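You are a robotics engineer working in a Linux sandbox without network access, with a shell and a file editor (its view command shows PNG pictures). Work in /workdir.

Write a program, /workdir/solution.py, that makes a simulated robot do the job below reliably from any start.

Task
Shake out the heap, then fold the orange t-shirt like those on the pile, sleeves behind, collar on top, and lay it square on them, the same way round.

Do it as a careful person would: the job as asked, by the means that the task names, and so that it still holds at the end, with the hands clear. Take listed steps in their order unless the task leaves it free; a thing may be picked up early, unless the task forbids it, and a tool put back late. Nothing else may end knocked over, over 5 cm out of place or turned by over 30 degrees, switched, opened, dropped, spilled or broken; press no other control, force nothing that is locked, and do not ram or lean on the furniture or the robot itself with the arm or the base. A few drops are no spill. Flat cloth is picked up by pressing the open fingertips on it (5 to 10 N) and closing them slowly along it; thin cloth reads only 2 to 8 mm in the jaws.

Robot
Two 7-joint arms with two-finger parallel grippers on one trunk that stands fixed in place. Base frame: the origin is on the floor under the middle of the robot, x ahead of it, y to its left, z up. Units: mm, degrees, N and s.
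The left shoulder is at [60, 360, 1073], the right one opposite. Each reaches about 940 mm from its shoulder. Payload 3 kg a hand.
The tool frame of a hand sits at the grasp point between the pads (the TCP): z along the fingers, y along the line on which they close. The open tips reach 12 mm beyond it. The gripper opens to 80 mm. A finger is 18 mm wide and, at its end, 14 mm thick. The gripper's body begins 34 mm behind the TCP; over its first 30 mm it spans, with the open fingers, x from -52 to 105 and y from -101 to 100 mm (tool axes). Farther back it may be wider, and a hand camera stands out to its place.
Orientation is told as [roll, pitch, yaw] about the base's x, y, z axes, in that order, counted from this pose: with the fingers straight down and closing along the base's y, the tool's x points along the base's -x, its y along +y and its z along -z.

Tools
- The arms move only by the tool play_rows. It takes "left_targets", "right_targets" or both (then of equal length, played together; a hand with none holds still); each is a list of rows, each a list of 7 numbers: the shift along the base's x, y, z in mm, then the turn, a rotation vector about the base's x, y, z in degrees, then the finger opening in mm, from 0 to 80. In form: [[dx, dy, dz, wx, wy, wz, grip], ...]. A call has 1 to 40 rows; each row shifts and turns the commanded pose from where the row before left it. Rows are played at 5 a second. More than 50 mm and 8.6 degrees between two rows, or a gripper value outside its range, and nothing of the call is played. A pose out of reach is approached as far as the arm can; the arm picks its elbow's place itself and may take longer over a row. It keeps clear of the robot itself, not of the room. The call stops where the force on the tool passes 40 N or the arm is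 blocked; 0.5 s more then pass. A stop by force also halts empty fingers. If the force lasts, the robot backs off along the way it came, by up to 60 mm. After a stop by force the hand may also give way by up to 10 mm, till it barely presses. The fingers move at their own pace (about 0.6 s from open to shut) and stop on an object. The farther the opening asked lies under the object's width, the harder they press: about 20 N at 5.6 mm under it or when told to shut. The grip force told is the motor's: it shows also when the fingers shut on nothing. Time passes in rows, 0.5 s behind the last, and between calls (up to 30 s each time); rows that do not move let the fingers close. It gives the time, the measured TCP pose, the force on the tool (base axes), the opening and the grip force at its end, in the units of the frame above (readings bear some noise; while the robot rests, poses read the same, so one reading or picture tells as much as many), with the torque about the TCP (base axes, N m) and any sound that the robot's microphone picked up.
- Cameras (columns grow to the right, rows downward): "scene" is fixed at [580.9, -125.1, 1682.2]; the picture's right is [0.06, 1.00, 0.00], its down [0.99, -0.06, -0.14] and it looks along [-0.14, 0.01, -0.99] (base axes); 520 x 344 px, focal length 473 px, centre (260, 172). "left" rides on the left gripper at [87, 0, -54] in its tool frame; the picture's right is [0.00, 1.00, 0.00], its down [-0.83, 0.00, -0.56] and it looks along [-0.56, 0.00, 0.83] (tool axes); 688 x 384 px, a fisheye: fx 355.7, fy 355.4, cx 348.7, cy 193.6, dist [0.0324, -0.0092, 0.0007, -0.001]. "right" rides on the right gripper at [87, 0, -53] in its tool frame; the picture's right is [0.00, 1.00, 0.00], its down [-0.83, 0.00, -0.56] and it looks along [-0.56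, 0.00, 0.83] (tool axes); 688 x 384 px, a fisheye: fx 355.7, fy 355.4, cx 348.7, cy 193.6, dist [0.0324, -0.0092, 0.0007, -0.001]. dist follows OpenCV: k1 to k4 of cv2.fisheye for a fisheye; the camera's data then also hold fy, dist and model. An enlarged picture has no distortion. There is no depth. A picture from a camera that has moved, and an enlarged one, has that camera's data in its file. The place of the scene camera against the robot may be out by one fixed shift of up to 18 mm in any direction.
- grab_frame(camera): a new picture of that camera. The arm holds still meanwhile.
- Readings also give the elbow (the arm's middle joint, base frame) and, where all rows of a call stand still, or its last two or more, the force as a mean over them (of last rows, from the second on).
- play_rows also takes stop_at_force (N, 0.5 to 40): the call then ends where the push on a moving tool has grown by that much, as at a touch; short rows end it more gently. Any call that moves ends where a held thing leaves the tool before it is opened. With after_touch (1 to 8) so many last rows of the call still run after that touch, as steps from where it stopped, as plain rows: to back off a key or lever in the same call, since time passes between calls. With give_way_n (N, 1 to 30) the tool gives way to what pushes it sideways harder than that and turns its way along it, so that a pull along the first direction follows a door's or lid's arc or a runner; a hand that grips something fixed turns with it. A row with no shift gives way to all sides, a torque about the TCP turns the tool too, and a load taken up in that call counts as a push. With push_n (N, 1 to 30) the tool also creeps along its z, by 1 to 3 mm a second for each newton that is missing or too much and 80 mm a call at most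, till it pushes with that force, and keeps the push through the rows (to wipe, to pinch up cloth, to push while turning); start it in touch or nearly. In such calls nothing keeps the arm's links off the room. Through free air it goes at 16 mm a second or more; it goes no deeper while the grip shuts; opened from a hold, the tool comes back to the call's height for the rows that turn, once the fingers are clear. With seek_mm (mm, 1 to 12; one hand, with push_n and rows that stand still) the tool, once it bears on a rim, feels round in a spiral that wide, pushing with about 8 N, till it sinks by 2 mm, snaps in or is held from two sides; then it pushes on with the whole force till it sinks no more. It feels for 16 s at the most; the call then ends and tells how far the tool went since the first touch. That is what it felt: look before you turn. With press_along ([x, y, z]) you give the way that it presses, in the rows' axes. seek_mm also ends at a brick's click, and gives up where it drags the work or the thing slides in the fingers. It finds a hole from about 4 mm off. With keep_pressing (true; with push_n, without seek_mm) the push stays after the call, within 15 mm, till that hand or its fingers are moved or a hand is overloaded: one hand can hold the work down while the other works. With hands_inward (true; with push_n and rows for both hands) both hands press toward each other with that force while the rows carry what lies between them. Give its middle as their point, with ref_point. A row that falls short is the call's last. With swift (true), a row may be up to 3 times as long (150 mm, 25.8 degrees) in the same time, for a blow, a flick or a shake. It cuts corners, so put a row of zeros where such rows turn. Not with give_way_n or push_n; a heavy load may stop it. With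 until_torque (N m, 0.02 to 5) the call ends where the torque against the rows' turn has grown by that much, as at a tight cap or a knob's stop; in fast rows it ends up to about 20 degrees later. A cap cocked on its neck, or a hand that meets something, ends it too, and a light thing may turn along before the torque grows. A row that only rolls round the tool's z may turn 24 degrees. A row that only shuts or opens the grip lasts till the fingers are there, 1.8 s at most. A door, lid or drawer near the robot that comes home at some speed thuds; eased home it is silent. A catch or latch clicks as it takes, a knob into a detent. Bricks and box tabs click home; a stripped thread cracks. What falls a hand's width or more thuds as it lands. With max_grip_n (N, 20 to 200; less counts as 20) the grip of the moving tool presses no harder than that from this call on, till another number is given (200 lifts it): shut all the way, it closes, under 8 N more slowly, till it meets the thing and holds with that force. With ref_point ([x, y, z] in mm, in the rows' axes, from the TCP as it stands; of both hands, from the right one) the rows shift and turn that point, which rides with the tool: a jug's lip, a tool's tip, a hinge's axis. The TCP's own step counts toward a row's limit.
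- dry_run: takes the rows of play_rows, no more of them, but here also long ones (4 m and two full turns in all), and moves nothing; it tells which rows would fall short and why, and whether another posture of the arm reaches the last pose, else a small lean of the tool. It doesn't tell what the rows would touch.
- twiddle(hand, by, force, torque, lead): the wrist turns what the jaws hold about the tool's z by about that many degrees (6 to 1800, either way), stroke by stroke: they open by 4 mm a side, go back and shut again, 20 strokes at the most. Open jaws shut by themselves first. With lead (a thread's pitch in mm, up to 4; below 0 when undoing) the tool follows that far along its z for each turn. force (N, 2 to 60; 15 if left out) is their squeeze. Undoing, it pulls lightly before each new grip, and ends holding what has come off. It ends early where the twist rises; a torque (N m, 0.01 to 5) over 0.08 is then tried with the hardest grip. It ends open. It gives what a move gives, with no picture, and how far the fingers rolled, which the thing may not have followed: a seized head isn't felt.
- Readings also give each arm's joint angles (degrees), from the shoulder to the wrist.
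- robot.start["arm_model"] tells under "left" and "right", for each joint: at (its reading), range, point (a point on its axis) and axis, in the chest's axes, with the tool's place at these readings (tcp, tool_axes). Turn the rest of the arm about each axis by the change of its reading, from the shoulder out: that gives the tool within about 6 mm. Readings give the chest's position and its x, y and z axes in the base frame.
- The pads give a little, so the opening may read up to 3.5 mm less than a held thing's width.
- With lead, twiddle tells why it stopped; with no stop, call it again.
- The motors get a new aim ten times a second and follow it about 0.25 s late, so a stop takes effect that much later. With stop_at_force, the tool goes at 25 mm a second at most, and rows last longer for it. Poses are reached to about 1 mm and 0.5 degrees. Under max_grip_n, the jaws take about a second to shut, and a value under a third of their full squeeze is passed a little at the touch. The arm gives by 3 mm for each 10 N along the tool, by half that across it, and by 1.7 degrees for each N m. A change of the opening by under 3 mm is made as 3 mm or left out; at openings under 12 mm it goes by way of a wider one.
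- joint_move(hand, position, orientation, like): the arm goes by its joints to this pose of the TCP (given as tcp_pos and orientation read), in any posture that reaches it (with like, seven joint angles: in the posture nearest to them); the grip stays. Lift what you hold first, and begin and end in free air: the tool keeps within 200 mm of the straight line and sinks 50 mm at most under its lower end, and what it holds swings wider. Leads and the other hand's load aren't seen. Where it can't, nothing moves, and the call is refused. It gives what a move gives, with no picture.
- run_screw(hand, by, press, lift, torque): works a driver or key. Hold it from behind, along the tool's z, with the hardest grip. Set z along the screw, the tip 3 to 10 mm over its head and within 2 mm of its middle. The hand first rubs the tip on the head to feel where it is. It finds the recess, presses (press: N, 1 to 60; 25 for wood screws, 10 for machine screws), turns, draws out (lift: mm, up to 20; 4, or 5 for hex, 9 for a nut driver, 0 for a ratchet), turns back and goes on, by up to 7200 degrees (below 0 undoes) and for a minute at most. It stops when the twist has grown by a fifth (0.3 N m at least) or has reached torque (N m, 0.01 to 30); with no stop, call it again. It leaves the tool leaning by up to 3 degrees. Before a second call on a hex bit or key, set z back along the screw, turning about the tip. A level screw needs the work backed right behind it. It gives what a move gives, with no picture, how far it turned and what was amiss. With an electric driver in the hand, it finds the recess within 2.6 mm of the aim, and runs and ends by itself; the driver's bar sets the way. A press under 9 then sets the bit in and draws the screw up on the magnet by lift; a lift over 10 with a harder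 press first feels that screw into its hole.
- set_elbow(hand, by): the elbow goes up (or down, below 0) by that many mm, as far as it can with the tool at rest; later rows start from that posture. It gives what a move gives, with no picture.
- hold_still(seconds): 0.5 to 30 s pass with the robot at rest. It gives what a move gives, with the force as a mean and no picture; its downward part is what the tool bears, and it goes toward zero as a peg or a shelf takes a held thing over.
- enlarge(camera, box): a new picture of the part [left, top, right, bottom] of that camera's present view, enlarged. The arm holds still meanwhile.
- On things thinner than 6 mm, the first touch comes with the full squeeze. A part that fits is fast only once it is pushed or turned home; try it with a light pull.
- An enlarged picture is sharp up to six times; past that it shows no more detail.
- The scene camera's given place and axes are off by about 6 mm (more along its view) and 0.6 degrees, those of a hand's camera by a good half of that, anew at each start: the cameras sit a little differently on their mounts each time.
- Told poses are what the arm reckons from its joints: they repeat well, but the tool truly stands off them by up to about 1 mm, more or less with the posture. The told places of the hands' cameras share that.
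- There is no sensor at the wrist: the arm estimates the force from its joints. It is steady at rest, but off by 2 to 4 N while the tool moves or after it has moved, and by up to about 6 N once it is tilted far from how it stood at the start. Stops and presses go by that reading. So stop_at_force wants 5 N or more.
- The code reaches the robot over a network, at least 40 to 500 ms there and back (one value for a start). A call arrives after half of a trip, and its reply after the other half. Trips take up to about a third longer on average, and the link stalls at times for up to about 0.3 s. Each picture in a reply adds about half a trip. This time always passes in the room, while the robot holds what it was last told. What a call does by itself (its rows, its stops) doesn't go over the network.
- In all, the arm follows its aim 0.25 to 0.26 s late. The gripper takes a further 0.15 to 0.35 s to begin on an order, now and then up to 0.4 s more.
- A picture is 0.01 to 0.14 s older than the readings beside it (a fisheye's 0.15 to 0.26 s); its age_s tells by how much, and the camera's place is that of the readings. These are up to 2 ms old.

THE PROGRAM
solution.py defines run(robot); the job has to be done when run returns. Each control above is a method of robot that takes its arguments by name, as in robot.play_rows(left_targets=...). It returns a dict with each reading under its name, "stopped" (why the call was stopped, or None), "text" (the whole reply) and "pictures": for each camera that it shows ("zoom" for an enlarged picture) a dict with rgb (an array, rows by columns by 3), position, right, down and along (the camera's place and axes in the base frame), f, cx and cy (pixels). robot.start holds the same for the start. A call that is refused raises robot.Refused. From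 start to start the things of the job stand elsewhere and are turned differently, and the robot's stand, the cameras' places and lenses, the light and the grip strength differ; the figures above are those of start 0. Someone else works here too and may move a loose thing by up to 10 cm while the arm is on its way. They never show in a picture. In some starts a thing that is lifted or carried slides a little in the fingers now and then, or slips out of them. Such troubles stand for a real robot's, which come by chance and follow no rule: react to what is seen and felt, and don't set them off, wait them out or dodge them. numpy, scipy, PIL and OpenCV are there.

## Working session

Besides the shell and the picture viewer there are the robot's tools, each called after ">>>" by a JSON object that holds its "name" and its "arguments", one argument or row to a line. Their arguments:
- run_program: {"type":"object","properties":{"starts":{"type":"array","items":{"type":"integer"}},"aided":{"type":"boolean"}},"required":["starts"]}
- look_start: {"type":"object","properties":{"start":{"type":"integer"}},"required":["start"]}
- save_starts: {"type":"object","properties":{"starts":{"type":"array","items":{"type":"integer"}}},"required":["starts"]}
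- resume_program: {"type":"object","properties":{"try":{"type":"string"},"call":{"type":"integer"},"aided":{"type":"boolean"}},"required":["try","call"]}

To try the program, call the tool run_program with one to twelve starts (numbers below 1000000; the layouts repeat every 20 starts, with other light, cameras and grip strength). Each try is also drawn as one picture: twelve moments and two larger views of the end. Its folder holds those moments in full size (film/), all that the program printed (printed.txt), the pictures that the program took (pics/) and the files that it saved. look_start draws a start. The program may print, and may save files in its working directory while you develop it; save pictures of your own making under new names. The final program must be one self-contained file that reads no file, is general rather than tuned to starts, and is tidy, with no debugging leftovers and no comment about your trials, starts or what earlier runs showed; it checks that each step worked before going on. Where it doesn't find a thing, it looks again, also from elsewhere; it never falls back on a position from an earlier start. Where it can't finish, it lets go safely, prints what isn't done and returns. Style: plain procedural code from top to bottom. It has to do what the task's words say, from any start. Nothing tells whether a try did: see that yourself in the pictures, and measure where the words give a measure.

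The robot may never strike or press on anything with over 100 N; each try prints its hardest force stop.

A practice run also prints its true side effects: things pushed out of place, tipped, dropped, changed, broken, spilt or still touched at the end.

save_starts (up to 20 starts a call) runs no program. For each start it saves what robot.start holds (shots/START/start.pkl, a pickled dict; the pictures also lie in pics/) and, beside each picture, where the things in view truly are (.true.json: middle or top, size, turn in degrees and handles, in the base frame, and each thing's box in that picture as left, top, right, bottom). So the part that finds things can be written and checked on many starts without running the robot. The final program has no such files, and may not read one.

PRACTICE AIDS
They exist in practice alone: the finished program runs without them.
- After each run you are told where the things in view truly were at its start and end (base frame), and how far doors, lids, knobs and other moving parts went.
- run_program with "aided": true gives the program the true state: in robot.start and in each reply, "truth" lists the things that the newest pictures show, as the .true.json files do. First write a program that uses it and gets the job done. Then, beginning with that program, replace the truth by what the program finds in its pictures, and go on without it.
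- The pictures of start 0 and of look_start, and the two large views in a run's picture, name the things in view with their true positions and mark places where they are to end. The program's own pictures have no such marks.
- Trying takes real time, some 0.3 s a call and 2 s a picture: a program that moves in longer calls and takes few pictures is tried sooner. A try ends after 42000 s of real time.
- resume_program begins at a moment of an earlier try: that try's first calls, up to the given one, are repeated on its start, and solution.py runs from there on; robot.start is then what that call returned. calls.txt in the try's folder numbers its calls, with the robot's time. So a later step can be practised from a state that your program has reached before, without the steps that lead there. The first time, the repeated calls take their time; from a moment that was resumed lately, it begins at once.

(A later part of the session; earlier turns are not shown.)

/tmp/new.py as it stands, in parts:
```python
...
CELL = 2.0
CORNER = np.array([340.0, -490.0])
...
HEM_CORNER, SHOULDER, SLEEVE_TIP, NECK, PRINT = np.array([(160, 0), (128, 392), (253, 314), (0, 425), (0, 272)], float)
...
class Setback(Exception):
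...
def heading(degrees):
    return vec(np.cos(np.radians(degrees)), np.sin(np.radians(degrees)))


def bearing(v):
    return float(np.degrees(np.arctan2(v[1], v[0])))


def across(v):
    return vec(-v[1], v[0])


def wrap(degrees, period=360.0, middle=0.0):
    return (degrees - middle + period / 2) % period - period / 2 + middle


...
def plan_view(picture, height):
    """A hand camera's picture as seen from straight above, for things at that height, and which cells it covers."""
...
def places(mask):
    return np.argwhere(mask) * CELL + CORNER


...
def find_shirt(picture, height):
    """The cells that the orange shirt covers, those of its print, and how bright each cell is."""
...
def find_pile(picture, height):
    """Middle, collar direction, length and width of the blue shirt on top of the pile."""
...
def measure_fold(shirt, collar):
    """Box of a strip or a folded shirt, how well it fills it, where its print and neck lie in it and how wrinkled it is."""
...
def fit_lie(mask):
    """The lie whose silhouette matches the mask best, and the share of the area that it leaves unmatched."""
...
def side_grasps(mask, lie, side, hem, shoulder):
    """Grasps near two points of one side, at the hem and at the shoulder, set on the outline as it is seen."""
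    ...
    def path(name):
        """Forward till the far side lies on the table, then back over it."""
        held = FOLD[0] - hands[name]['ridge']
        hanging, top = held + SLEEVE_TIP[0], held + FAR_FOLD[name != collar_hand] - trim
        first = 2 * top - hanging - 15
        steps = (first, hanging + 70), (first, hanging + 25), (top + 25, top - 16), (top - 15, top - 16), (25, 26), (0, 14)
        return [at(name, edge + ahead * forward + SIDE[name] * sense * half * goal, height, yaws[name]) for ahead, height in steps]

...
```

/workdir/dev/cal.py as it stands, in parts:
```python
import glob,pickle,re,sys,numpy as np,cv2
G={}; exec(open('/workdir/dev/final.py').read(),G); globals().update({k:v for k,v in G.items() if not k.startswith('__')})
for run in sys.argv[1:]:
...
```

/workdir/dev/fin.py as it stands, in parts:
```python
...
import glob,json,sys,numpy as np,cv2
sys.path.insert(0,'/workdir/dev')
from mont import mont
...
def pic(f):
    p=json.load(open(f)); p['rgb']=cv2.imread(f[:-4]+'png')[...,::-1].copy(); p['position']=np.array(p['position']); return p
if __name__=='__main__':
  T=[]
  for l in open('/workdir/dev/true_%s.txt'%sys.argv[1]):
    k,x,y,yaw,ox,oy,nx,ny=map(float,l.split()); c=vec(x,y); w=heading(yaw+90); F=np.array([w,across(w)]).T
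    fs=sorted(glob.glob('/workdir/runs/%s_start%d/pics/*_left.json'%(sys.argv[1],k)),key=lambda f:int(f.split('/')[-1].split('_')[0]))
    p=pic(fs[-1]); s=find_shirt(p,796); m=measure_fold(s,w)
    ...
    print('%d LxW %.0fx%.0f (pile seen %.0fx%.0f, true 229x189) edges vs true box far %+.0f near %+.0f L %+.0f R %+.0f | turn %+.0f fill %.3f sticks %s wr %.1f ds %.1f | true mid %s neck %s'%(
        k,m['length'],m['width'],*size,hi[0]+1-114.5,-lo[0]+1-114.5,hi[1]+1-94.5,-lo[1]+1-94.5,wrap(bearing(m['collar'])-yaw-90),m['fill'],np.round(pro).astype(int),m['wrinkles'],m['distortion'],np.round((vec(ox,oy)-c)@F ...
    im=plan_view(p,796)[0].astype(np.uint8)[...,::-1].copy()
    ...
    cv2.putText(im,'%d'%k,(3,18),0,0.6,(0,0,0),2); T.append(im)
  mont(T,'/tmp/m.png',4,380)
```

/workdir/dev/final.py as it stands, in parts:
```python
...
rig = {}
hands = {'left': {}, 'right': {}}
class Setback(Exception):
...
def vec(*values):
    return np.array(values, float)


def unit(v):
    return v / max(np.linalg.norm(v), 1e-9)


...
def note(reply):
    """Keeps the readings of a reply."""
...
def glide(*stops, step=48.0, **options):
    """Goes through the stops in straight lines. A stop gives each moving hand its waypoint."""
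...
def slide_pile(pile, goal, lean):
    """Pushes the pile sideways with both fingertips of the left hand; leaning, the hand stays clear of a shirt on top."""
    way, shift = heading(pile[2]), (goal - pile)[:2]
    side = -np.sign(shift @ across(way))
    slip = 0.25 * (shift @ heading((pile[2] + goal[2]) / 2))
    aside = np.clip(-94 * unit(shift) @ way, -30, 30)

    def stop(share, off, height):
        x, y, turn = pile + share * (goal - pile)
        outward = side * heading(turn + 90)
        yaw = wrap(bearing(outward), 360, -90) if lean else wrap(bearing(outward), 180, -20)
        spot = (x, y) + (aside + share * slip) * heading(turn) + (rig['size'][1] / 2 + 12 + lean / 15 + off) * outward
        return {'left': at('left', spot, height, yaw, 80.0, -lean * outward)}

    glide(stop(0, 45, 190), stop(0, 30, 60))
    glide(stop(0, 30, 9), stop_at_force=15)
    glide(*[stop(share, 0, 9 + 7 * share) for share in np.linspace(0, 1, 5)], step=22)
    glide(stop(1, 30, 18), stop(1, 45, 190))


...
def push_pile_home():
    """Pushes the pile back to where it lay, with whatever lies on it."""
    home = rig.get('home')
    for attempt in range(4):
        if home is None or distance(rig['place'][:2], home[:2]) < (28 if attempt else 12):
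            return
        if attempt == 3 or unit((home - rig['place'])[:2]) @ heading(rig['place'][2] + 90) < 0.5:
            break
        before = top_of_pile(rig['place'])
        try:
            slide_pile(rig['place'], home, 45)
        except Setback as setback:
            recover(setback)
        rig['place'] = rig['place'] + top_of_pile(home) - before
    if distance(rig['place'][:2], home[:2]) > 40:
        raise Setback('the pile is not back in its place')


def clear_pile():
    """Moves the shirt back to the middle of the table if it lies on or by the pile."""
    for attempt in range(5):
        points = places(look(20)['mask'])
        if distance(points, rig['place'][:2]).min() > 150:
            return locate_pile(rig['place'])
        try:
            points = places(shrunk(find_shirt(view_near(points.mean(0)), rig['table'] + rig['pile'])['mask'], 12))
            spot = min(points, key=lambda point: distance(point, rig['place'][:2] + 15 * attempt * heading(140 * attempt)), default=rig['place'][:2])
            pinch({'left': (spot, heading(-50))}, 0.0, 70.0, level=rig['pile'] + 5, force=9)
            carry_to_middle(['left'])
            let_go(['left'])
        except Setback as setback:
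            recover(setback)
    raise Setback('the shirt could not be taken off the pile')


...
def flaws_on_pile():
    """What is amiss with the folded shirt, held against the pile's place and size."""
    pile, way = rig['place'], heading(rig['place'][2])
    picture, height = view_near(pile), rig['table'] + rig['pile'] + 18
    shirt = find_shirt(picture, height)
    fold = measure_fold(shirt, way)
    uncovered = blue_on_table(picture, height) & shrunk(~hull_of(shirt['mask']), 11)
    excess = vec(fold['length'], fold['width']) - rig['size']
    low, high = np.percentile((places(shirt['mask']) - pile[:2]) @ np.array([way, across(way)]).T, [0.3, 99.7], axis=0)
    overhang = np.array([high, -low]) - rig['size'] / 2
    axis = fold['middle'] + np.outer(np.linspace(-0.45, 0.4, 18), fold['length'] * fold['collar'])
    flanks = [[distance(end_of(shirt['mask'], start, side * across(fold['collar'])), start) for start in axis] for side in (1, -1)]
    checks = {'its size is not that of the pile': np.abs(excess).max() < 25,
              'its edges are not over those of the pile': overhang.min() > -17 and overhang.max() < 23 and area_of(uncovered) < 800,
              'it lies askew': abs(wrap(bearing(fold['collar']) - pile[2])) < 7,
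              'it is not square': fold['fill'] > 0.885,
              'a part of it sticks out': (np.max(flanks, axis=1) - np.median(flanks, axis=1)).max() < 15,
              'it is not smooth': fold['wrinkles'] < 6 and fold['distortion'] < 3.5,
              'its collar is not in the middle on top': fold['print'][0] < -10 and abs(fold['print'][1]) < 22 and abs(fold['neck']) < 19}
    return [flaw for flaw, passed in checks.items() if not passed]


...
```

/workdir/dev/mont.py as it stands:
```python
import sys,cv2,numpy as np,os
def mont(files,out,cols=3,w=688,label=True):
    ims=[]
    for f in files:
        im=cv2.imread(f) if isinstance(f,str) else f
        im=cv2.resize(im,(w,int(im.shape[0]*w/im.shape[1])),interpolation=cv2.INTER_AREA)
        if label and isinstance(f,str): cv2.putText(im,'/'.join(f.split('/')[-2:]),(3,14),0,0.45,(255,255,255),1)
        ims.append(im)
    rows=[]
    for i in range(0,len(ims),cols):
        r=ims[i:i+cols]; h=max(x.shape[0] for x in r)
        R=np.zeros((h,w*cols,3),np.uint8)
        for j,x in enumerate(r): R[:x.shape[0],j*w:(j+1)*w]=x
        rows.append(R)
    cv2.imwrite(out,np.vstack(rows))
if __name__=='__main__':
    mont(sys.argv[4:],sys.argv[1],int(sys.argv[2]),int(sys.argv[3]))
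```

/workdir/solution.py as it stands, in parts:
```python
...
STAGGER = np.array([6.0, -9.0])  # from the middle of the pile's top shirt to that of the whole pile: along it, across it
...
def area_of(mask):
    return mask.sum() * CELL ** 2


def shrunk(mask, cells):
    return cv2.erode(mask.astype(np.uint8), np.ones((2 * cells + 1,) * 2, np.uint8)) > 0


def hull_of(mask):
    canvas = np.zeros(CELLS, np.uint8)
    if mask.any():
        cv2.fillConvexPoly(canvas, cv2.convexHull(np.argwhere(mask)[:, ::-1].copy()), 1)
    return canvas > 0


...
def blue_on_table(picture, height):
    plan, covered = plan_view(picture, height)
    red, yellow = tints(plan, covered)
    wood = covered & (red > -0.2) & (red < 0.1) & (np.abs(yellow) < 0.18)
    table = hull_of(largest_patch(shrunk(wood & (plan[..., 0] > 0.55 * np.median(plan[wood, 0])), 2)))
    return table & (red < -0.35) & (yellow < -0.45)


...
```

```bash
cd /workdir; cat > dev/fin2.py <<'E'
"""final packets against both true pile shirts; lines: start, blue x y yaw, green x y yaw (nan if hidden)"""
import sys; sys.path.insert(0,'/workdir/dev')
from fin import *
T=[]
for l in open('/workdir/dev/true_%s.txt'%sys.argv[1]):
    k,bx,by,byaw,gx,gy,gyaw=map(float,l.split())
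    fs=sorted(glob.glob('/workdir/runs/%s_start%d/pics/*_left.json'%(sys.argv[1],k)),key=lambda f:int(f.split('/')[-1].split('_')[0]))
    near=[pic(f) for f in fs if int(f.split('/')[-1].split('_')[0])>0]; near=[p for p in near if 1100<p['position'][2]<1270]
    for i in range(len(near)-1,-1,-1):
        try: pm,pc,pl,pw=find_pile(near[i],772); break
        except Setback: pass
    m0=measure_fold(find_shirt(near[i+1],796),pc); p=near[-1]; s=find_shirt(p,796); m=measure_fold(s,pc)
    off=(m0['middle']-pm)@np.array([pc,across(pc)]).T
    t=''; P=places(s['mask'])
    for c,yaw in (((bx,by),byaw),((gx,gy),gyaw)):
        w=heading(yaw+90); F=np.array([w,across(w)]).T; lo,hi=np.percentile((P-c)@F,[0.3,99.7],axis=0)
        t+=' | %+3.0f %+3.0f L%+3.0f R%+3.0f'%(hi[0]+1-114.5,-lo[0]+1-114.5,hi[1]+1-94.5,-lo[1]+1-94.5)
    r=(P-m['middle'])@np.array([m['collar'],across(m['collar'])]).T; pro=[]
    for ax in (0,1):
        for sg in (1,-1):
            b=np.round(r[:,1-ax]/6); e=np.array([(sg*r[b==kk,ax]).max() for kk in np.unique(b)]); pro.append(e.max()-np.median(e))
    print('%d %.0fx%.0f (seen %.0fx%.0f) off %s turn %+.0f%s | fill %.3f sticks %s wr %.1f ds %.1f neck %+.0f'%(k,m['length'],m['width'],pl,pw,off.round().astype(int),wrap(bearing(m0['collar'])-bearing(pc)),t,m['fill'],np.round(pro).astype(int),m['wrinkles'],m['distortion'],m['neck']))
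    im=plan_view(p,796)[0].astype(np.uint8)[...,::-1].copy()
    for c,yaw,col in (((bx,by),byaw,(255,255,255)),((gx,gy),gyaw,(0,255,0))):
        if np.isfinite(yaw):
            w=heading(yaw+90); q=np.array([c+a*114.5*w+b*94.5*across(w) for a,b in((1,1),(1,-1),(-1,-1),(-1,1))])
            cv2.polylines(im,[np.int32(((q-CORNER)/CELL)[:,::-1]*16)],True,col,1,cv2.LINE_AA,4)
    i,j=((m['middle']-CORNER)/CELL); M=cv2.getRotationMatrix2D((float(j),float(i)),180-bearing(m['collar']),2.4); M[:,2]+=np.array([190-j,190-i])
    im=cv2.warpAffine(im,M,(380,380),flags=cv2.INTER_CUBIC); cv2.putText(im,'%d'%k,(3,18),0,0.6,(0,0,0),2); T.append(im)
mont(T,'/tmp/m.png',4,380)
E
cat > dev/true_024.txt <<'E'
124 nan nan nan nan nan nan
125 620 473 -107 626 461 -108
126 620 377 -62 634 370 -62
127 627 452 -109 634 439 -109
128 605 419 -62 621 411 -62
129 nan nan nan 594 394 -97
130 609 380 -67 624 373 -67
131 554 376 -91 565 368 -91
133 639 383 -79 653 381 -79
134 nan nan nan nan nan nan
142 641 433 -89 654 424 -89
143 618 373 -53 631 367 -53
E
ls runs/024_start131/pics | wc -l; python3 dev/fin2.py 024 2>&1 | grep -v Warn
```

```text
188
124 227x192 (seen 214x178) off [ 6 -6] turn +2 | +nan +nan L+nan R+nan | +nan +nan L+nan R+nan | fill 0.930 sticks [9 3 2 9] wr 1.9 ds 1.3 neck +3
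125 223x198 (seen 215x178) off [ 4 -7] turn -2 |  -0  -6 L -3 R+10 | -10  +3 L +8 R -1 | fill 0.901 sticks [10  2 14  6] wr 2.4 ds 1.9 neck -4
126 224x197 (seen 214x178) off [  5 -10] turn +1 |  -3  -3 L -1 R +8 | -12  +6 L+12 R -5 | fill 0.923 sticks [10  2  4  8] wr 2.5 ds 1.2 neck +8
127 218x189 (seen 219x181) off [  6 -21] turn +1 |  -1 -10 L-22 R+20 | -12  +1 L-12 R+10 | fill 0.919 sticks [ 6  4  2 13] wr 1.9 ds 2.7 neck -1
128 225x187 (seen 213x177) off [  5 -17] turn -1 |  -5  -1 L-16 R+14 | -15  +9 L -1 R -1 | fill 0.918 sticks [8 4 9 6] wr 2.3 ds 2.2 neck -10
129 221x193 (seen 212x176) off [  5 -15] turn +0 | +nan +nan L+nan R+nan | -18 +10 L +1 R +3 | fill 0.935 sticks [10  4  3  7] wr 2.4 ds 1.5 neck -1
130 223x185 (seen 216x178) off [ 8 -9] turn -2 |  +3 -10 L-12 R +7 |  -8  +1 L -0 R -5 | fill 0.925 sticks [10  3  5  9] wr 2.0 ds 1.1 neck -4
131 223x181 (seen 215x178) off [  7 -10] turn +1 |  +4 -10 L-10 R +4 |  -8  +1 L -3 R -4 | fill 0.928 sticks [10  6  3  7] wr 4.5 ds 1.5 neck -7
133 217x181 (seen 214x178) off [  6 -12] turn -1 |  -4  -9 L-17 R +8 | -18  +4 L-13 R +4 | fill 0.929 sticks [7 2 6 6] wr 2.6 ds 2.1 neck -6
134 230x195 (seen 216x179) off [  0 -11] turn +2 | +nan +nan L+nan R+nan | +nan +nan L+nan R+nan | fill 0.924 sticks [12  3  3  8] wr 2.9 ds 1.7 neck +5
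142 221x189 (seen 217x180) off [  6 -14] turn +0 |  +0 -10 L-12 R+11 | -12  +3 L -2 R +1 | fill 0.944 sticks [8 4 6 4] wr 3.2 ds 1.7 neck -1
143 224x184 (seen 215x178) off [  5 -11] turn +4 |  +0  -4 L -7 R +3 |  -6  +2 L +6 R-10 | fill 0.929 sticks [11  5  3  6] wr 2.2 ds 1.3 neck +1
```

View /tmp/m.png

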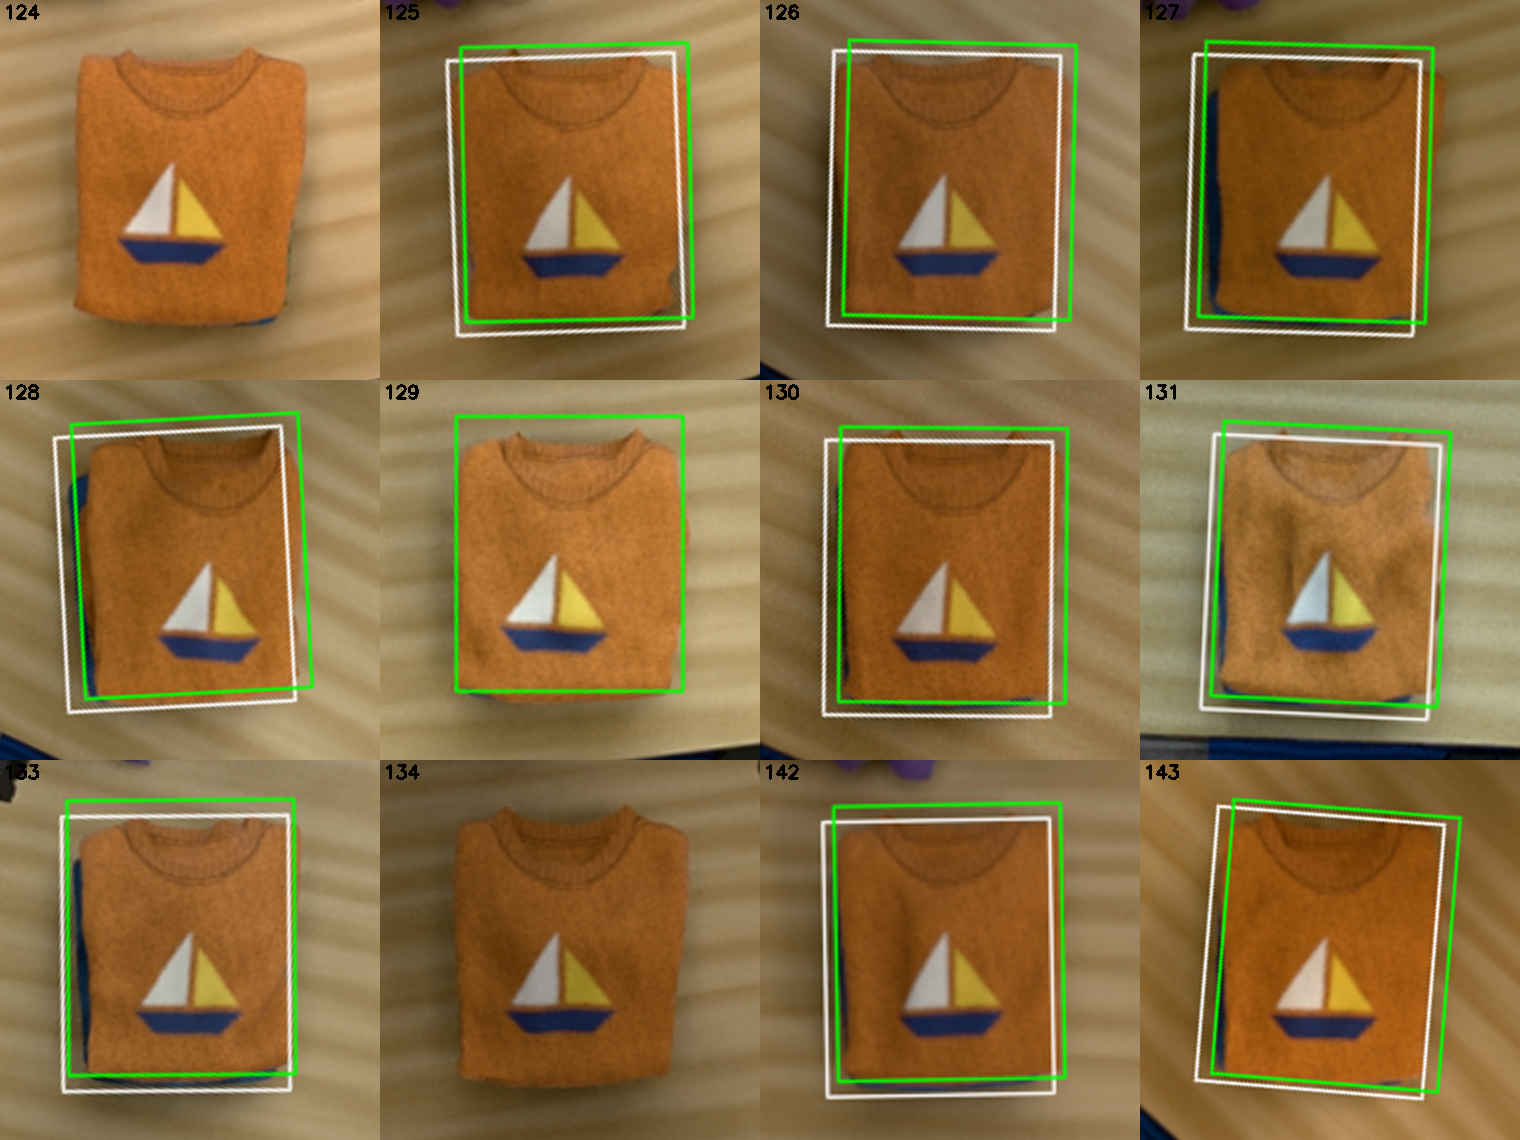

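```bash
cd /workdir; cmp solution.py dev/final_024.py; python3 - <<'E' 2>&1 | grep -v Warn
import sys; sys.path.insert(0,'/workdir/dev')
from fin import *
fs=sorted(glob.glob('/workdir/runs/024_start131/pics/*_left.json'),key=lambda f:int(f.split('/')[-1].split('_')[0]))
T=[]; place=None
for f in fs[1:]:
    p=pic(f)
    if not 1100<p['position'][2]<1270: continue
    try:
        pm,pc,*size=find_pile(p,772); place=pm+STAGGER@(pc,across(pc)); continue
    except Setback: pass
    s=find_shirt(p,796); b=blue_on_table(p,796); unc=b&shrunk(~hull_of(s['mask']),11)
    low,high=np.percentile((places(s['mask'])-place)@np.array([pc,across(pc)]).T,[0.3,99.7],axis=0)
    print(f[-14:],place.round(),'overhang',(np.array([high,-low])-np.array(size)/2).round().tolist(),'uncovered',area_of(unc))
    if area_of(unc)>800 and len(T)<4:
        im=plan_view(p,796)[0].astype(np.uint8)[...,::-1].copy(); im[unc]=(255,0,255); T.append(im[:250,250:500][::-1,::-1].copy())
mont(T,'/tmp/m.png',4,380)
E
```

```text
/215_left.json [552. 339.] overhang [[1.0, 7.0], [3.0, -5.0]] uncovered 4128.0
/221_left.json [552. 339.] overhang [[1.0, 6.0], [3.0, -6.0]] uncovered 3648.0
/394_left.json [546. 337.] overhang [[6.0, -4.0], [1.0, 10.0]] uncovered 3648.0
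/400_left.json [546. 337.] overhang [[6.0, -3.0], [2.0, 10.0]] uncovered 3900.0
/536_left.json [550. 337.] overhang [[-1.0, -2.0], [5.0, 3.0]] uncovered 3464.0
/542_left.json [550. 337.] overhang [[0.0, -2.0], [5.0, 4.0]] uncovered 3516.0
/878_left.json [545. 336.] overhang [[3.0, -1.0], [1.0, 0.0]] uncovered 3656.0
/882_left.json [545. 336.] overhang [[3.0, -1.0], [1.0, 0.0]] uncovered 3764.0
/889_left.json [545. 336.] overhang [[18.0, 36.0], [-11.0, -32.0]] uncovered 3608.0
```

View /tmp/m.png

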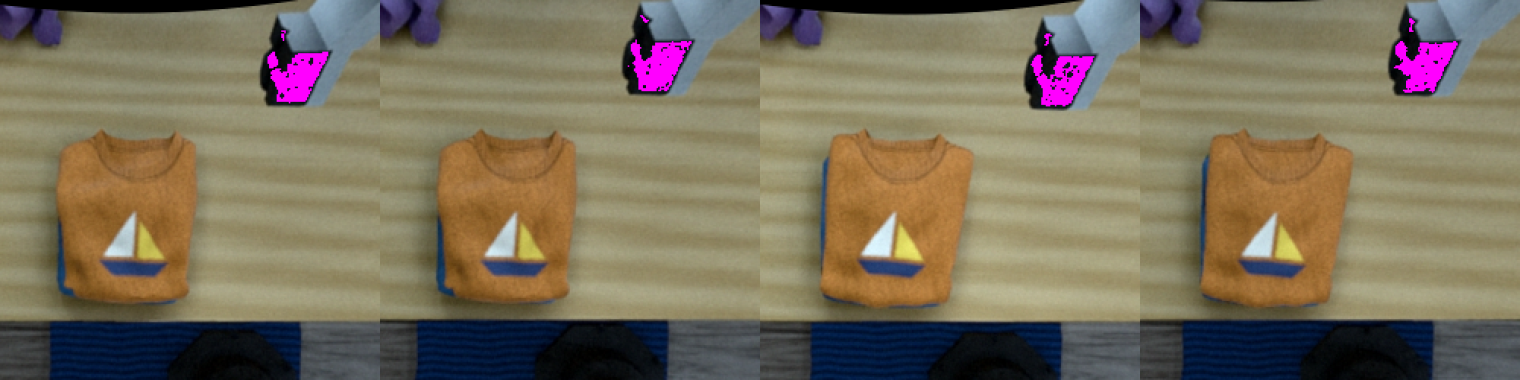

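```bash
cd /workdir; python3 - <<'E'
p='dev/final.py'; s=open(p).read()
a="    uncovered = blue_on_table(picture, height) & shrunk(~hull_of(shirt['mask']), 11)\n"
assert s.count(a)==1
s=s.replace(a,"    around = ~hull_of(shirt['mask'])\n    uncovered = blue_on_table(picture, height) & shrunk(around, 11) & ~shrunk(around, 22)\n")
open(p,'w').write(s)
E
grep -h -B3 -A1 "STOP glide<slide_pile" runs/01[6-8]_start*/log.txt | cut -c1-200; echo; grep -h "glide<slide_pile<push" runs/018_start6[0-4]/log.txt | cut -c1-170 | head -20; tail -14 runs/024_start142/calls.txt | tr '\n' ';'; echo; for k in 131 133; do echo $k; awk '{printf "%s:%s(%.1f) ", $1, substr($4,1,1), $2-p; p=$2} END{print ""}' runs/024_start$k/calls.txt | sed 's/[0-9]*:g([0-9.]*) /\n/g' | sed 's/:p(/(/g' | awk 'NF==11 && /:h/ && !/:j/ || NF==12 && /:j/' | head; done
```

```text
5326 346.7 STAGE back
5346 352.8     glide<slide_pile<push_pile_home L [505,262,810] miss 1 gap 79.9 F [0,-1,2] J [11,22,13,137,-73,53,-27]
5355 355.6     glide<slide_pile<push_pile_home L [506,264,759] miss 1 gap 79.9 F [1,0,2] J [12,30,11,134,-77,52,-22]
5394 357.8    STOP glide<slide_pile<push_pile_home a move was stopped: stopped in row 8 (left hand): the force on the tool passed its limit at 40 N (the readings are from after the stop); the commande
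5394 357.8 SETBACK a move was stopped: stopped in row 8 (left hand): the force on the tool passed its limit at 40 N (the readings are from after the stop); the commanded pose is now the measured one

3371 275.0     glide<slide_pile<push_pile_home L [580,172,810] miss 1 gap 79.6 F [3,-4,0] J [-5,49,42,102,-64,89,-20]
3378 277.9     glide<slide_pile<push_pile_home L [581,174,759] miss 1 gap 79.6 F [2,-2,-1] J [-3,54,39,100,-66,86,-18]
3389 281.2     glide<slide_pile<push_pile_home L [634,366,768] miss 2 gap 79.6 F [3,-6,2] J [-18,53,33,95,-61,84,-21]
3394 283.1     glide<slide_pile<push_pile_home L [652,326,939] miss 1 gap 79.6 F [4,-2,-4] J [-17,40,40,91,-53,98,-29]
8687 622.1     glide<slide_pile<push_pile_home L [555,174,810] miss 1 gap 79.6 F [5,-3,-1] J [21,36,12,110,-46,72,-27]
8696 625.0     glide<slide_pile<push_pile_home L [555,173,759] miss 1 gap 79.6 F [4,-2,-1] J [22,42,10,108,-49,68,-24]
8712 628.4     glide<slide_pile<push_pile_home L [632,365,768] miss 2 gap 79.9 F [3,-5,2] J [8,47,2,98,-40,71,-30]
8719 630.3     glide<slide_pile<push_pile_home L [651,327,939] miss 2 gap 79.6 F [5,-2,-3] J [10,33,4,94,-36,87,-38]
12564 930.3     glide<slide_pile<push_pile_home L [541,180,811] miss 1 gap 80.1 F [5,-2,-2] J [17,34,16,114,-49,72,-25]
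12571 933.3     glide<slide_pile<push_pile_home L [542,182,759] miss 0 gap 80.1 F [4,-1,0] J [18,41,14,111,-51,69,-22]
12632 936.6     glide<slide_pile<push_pile_home L [629,365,768] miss 2 gap 79.6 F [2,-4,2] J [5,46,6,98,-42,72,-29]
12645 938.6     glide<slide_pile<push_pile_home L [646,325,939] miss 2 gap 80.1 F [3,-3,-2] J [6,32,10,94,-38,88,-36]
14236 902.1     glide<slide_pile<push_pile_home L [461,323,812] miss 2 gap 79.9 F [-1,2,0] J [16,14,1,150,-87,44,-23]
14241 904.8     glide<slide_pile<push_pile_home L [461,323,759] miss 0 gap 79.9 F [1,0,-1] J [16,24,0,146,-93,44,-14]
14263 906.7     glide<slide_pile<push_pile_home L [526,386,766] miss 1 gap 79.9 F [0,1,-2] J [10,27,-5,138,-96,39,-22]
14272 908.4     glide<slide_pile<push_pile_home L [505,344,940] miss 1 gap 79.9 F [0,1,-1] J [13,-4,0,149,-69,47,-49]
3659 271.0     glide<slide_pile<push_pile_home L [600,170,810] miss 1 gap 79.8 F [2,2,1] J [1,46,35,102,-63,83,-26]
3665 273.8     glide<slide_pile<push_pile_home L [600,169,759] miss 1 gap 79.8 F [2,0,1] J [3,52,32,99,-66,80,-24]
3675 276.6     glide<slide_pile<push_pile_home L [637,336,768] miss 2 gap 79.8 F [2,-5,4] J [-11,46,26,107,-71,70,-30]
3680 279.1     glide<slide_pile<push_pile_home L [636,294,937] miss 3 gap 79.8 F [1,1,0] J [-13,28,36,109,-59,80,-41]
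97 206.2 s grab_frame;98 210.5 s play_rows;99 213.2 s play_rows;100 216.0 s play_rows;101 218.0 s play_rows;102 221.4 s play_rows;103 222.8 s play_rows;104 223.8 s hold_still;105 223.9 s grab_frame;106 225.2 s play_rows;107 226.3 s hold_still;108 226.4 s grab_frame;109 227.9 s play_rows;110 229.0 s hold_still;
131
405(3.7) 406(1.1) 407(3.0) 408(1.9) 409(0.9) 410(4.0) 411(2.1) 412(4.9) 413(2.0) 414(2.9) 415:h(1.1) 
133
122(4.6) 123(1.6) 124(4.3) 125(1.9) 126(1.3) 127(3.5) 128(2.5) 129(4.5) 130(3.1) 131(3.3) 132:h(1.5) 
```

```bash
cd /workdir; python3 - <<'E' 2>&1 | grep -v Warn
import sys; sys.path.insert(0,'/workdir/dev')
from fin import *
T=[]
for k,c in ((131,404),(133,121)):
    d='/workdir/runs/024_start%d'%k
    n=sum('grab_frame' in l for l in open(d+'/calls.txt') if int(l.split()[0])<=c)
    fs=[f for f in sorted(glob.glob(d+'/pics/*.json'),key=lambda f:int(f.split('/')[-1].split('_')[0])) if int(f.split('/')[-1].split('_')[0])>0]
    tot=sum('grab_frame' in l for l in open(d+'/calls.txt'))
    print(k,n,tot,len(fs),[f.split('/')[-1] for f in fs[:5]])
    fs=[f for f in fs if 'scene' not in f][-tot:]
    p=pic(fs[n-1]); s=find_shirt(p,746); lie,mis=fit_lie(s['mask']); print(fs[n-1],mis)
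    for side in (1,-1): print(side,{h:(g[0]+23*g[1]).round().tolist() for h,g in side_grasps(s['mask'],lie,side,HEM_CORNER,SHOULDER)[0].items()})
    T.append(plan_view(p,746)[0].astype(np.uint8)[20:290,20:400,::-1][::-1,::-1].copy())
mont(T,'/tmp/m1.png',2,380)
fs=sorted(glob.glob('/workdir/runs/024_start142/pics/*_left.json'),key=lambda f:int(f.split('/')[-1].split('_')[0]))
for f in fs[1:]:
    p=pic(f)
    if 1100<p['position'][2]<1270:
        try: pm,pc,*size=find_pile(p,772); print(f[-13:],(pm+STAGGER@(pc,across(pc))).round(1),round(bearing(pc),1),np.round(size))
        except Setback: pass
E
python3 dev/seq.py 024 125 126 127 128 130 133
```

```text
131 46 91 91 ['011_right.json', '021_left.json', '039_left.json', '054_right.json', '068_right.json']
/workdir/runs/024_start131/pics/455_right.json 0.05596820171036255
1 {'right': [477.0, -261.0], 'left': [735.0, -42.0]}
-1 {'right': [748.0, -154.0], 'left': [586.0, 166.0]}
133 13 25 25 ['012_right.json', '022_left.json', '036_left.json', '050_left.json', '059_right.json']
/workdir/runs/024_start133/pics/154_right.json 0.07346877949431226
1 {'right': [694.0, -78.0], 'left': [464.0, 180.0]}
-1 {'right': [485.0, -231.0], 'left': [648.0, 47.0]}
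070_left.json [652.8 437. ] -2.4 [216. 181.]
077_left.json [653. 435.] 0.0 [217. 183.]
086_left.json [605.9 282.6] -1.8 [217. 180.]
136
```

View /tmp/m.png

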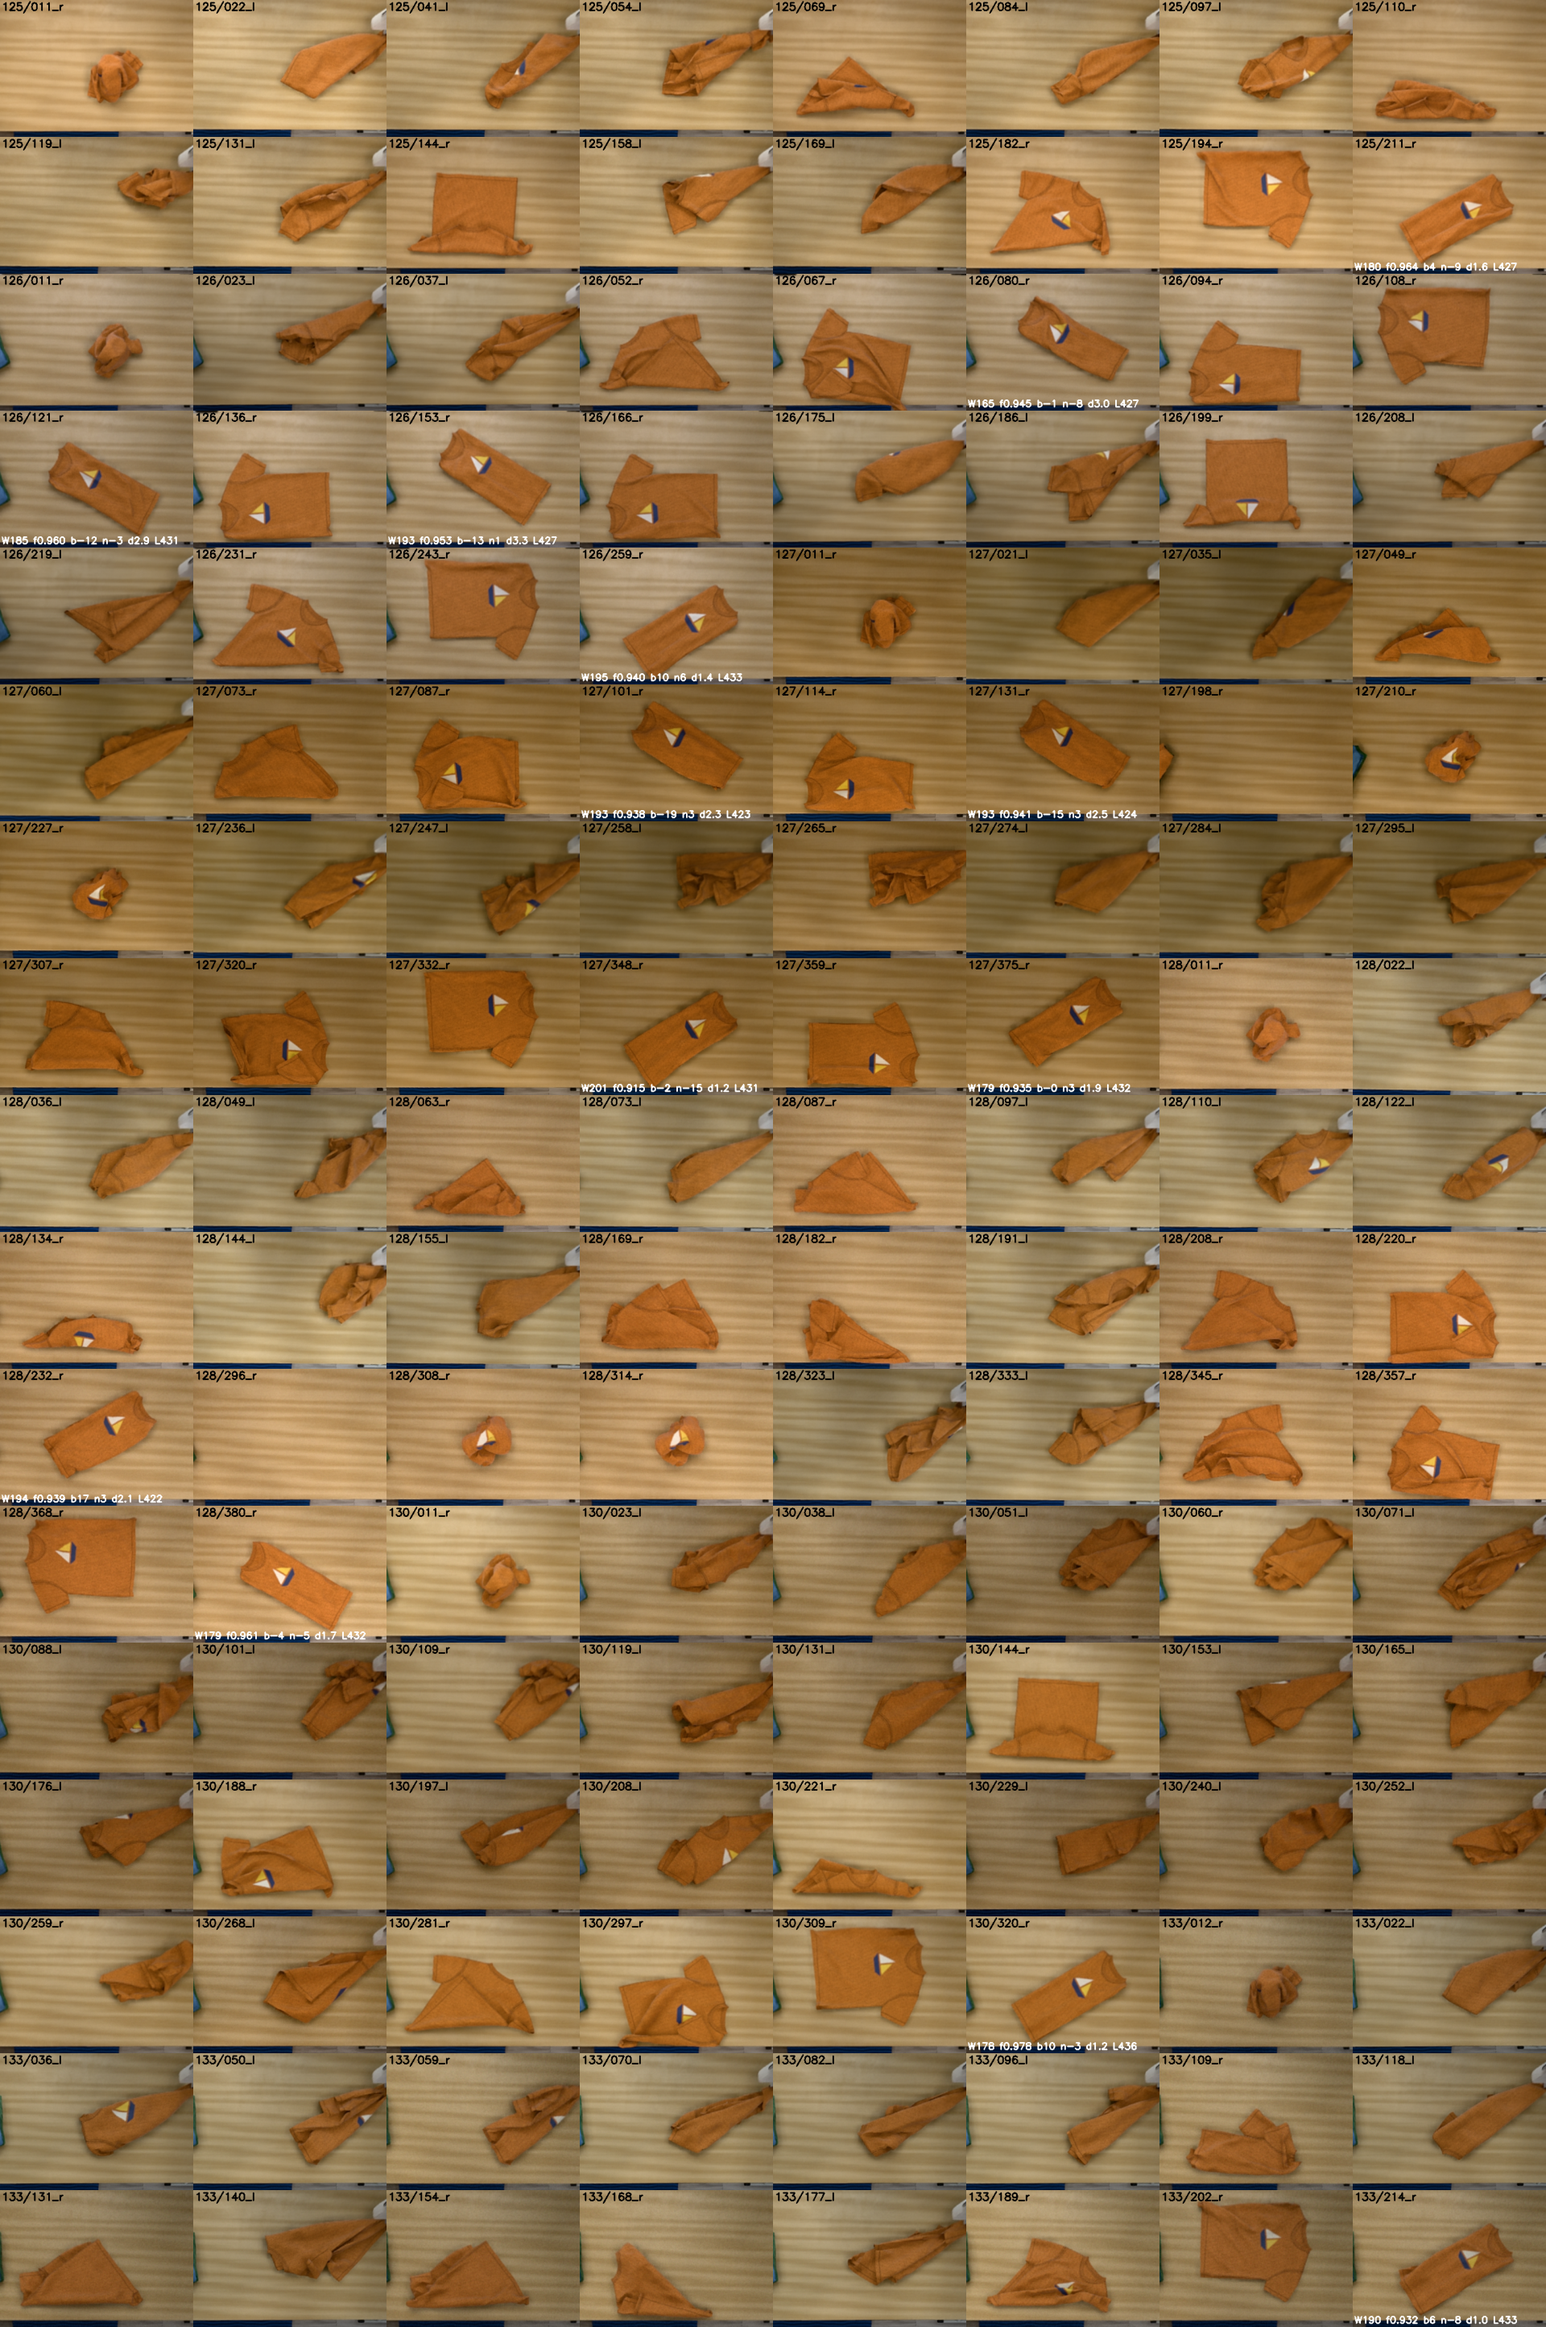

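```bash
cd /workdir; python3 - <<'E'
p='dev/final.py'; s=open(p).read()
def rep(a,b):
    global s
    assert s.count(a)==1,a
    s=s.replace(a,b)
rep("""    glide(*[stop(share, 0, 9 + 7 * share) for share in np.linspace(0, 1, 5)], step=22)
    glide(stop(1, 30, 18), stop(1, 45, 190))
""","""    try:
        glide(*[stop(share, 0, 9 + 7 * share) for share in np.linspace(0, 1, 5)], step=22, stop_at_force=25)
    except Setback as setback:
        print('%.0f s: the pile is not pushed all the way, since %s' % (rig['clock'], setback))
    back = side * heading(goal[2] + 90)
    glide(*[{'left': (hands['left']['pose'] + (*(off * back), up, 0, 0, 0), 80.0)} for off, up in ((30, 2), (45, 175))])
""")
rep("(rig['size'][1] / 2 + 12 + lean / 15 + off)","(rig['size'][1] / 2 + 12 - lean / 15 + off)")
rep("""    for attempt in range(4):
        if home is None""","""    for attempt in range(5):
        if home is None""")
rep("if attempt == 3 or unit(","if attempt == 4 or unit(")
open(p,'w').write(s)
E
cat > dev/r4.py <<'E'


def run(robot):
    global call
    rig.update(robot=robot, clock=0.0, nod=0.0, table=738.0, pile=43.0, place=vec(605.9, 282.6, -1.8), home=vec(653, 435, 0), size=vec(217, 180))
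    note(robot.start)
    for hand in hands.values():
        hand.update(grip=80.0)
    real = call
    def logged(control, **a):
        t = rig['clock']
        r = real(control, **a)
        if control == 'play_rows':
            n = 'left'
            print('%.1f s' % (rig['clock'] - t), np.round(hands[n]['pose']).astype(int).tolist(), 'F', r[n + '_wrist_force'], 'J', np.round(r[n + '_joint angles']).astype(int).tolist(), (r['stopped'] or '')[:80])
        return r
    call = logged
    push_pile_home()
    print(rig['place'], flaws_on_pile())
E
cat dev/final.py dev/r4.py > solution.py
```

```text
(no output)
```

>>> {"name": "resume_program", "arguments": {
  "try": "024_start142",
  "call": 97
}}

```text
start 142: the program ran to its end; ended at 233 s after 13 calls; force stops 0; side effects: none; picture: runs/025_start142/film.png
truly, at the start (base frame, mm): small t-shirt middle [612.0, -149.0, 772.0], its own corners (two of the hem, then the upper outer ends) [[691.0, -145.0, 741.0], [619.0, -154.0, 741.0], [563.0, -51.0, 741.0], [667.0, -226.0, 741.0]], the middle of its top edge [528.0, -127.0, 745.0], 20% lying open
truly, at the end (base frame, mm): small t-shirt middle [641.0, 439.0, 795.0], its own corners (two of the hem, then the upper outer ends) [[734.0, 471.0, 787.0], [729.0, 424.0, 791.0], [684.0, 467.0, 797.0], [684.0, 437.0, 787.0]], the middle of its top edge [753.0, 442.0, 778.0], 27% lying open; folded t-shirt middle [634.0, 444.0, 771.0], turned -89.0 degrees; folded t-shirt middle [649.0, 435.0, 750.0], turned -89.0 degrees
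1.0 s [615, 272, 1158, 0, -30, 0] F [1.0, 2.2, 1.3] J [7, 22, 1, 73, 4, 114, 8] 
4.6 s [576, 154, 811, -92, 2, 45] F [0.5, 2.0, 1.7] J [24, 39, 10, 105, -46, 72, -30] 
2.7 s [577, 155, 758, -92, 1, 45] F [0.0, 0.7, 3.3] J [24, 45, 9, 102, -48, 70, -27] 
8.4 s [640, 337, 768, -90, 0, 45] F [-0.4, -3.0, 4.5] J [12, 42, 1, 107, -54, 58, -36] 
2.4 s [640, 291, 941, -90, 0, 45] F [0.7, 0.1, 1.8] J [14, 24, 5, 108, -46, 73, -47] 
3.4 s [615, 425, 1159, 0, -30, 0] F [1.2, 0.7, 2.5] J [-1, 22, -6, 73, -1, 114, -7] 
1.1 s [615, 434, 1159, 0, -30, 0] F [1.0, 0.3, 2.4] J [-1, 22, -7, 73, -2, 115, -8] 
[643.90977985 443.8068486    1.27543063] []
```

```bash
cd /workdir; ls runs/025_start142/pics | grep json | sort -n | tail -5; python3 - <<'E' 2>&1 | grep -v Warn
import sys; sys.path.insert(0,'/workdir/dev')
from fin import *
T=[]
def last(d,n): return sorted(glob.glob(d+'/pics/*_left.json'),key=lambda f:int(f.split('/')[-1].split('_')[0]))[-n:]
for f in last('/workdir/runs/024_start142',3)+last('/workdir/runs/025_start142',3):
    p=pic(f); s=find_shirt(p,796); m=measure_fold(s,heading(0)); im=plan_view(p,796)[0].astype(np.uint8)[...,::-1].copy()
    print(f[14:],m['middle'].round(1),'%.0fx%.0f'%(m['length'],m['width']),round(bearing(m['collar']),1),p['position'].round())
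    i,j=((m['middle']-CORNER)/CELL); M=cv2.getRotationMatrix2D((float(j),float(i)),180,2.6); M[:,2]+=np.array([190-j,190-i])
    im=cv2.warpAffine(im,M,(380,380),flags=cv2.INTER_CUBIC); im=np.clip(im*1.5,0,255).astype(np.uint8); cv2.putText(im,f[14:17]+f[-14:-10],(3,18),0,0.6,(0,0,0),2); T.append(im)
mont(T,'/tmp/m.png',3,380)
E
```

```text
123_left.json
126_left.json
135_left.json
138_left.json
024_start142/pics/122_left.json [606.2 277.4] 225x187 -1.1 [ 567.  272. 1248.]
024_start142/pics/132_left.json [645. 423.] 221x189 0.0 [ 566.  427. 1249.]
024_start142/pics/135_left.json [647. 423.] 221x189 0.0 [ 567.  419. 1248.]
025_start142/pics/126_left.json [606.  277.8] 225x187 -1.5 [ 567.  273. 1248.]
025_start142/pics/135_left.json [644.1 437.3] 219x188 3.4 [ 567.  425. 1249.]
025_start142/pics/138_left.json [644.1 437.4] 219x188 3.3 [ 567.  434. 1249.]
```

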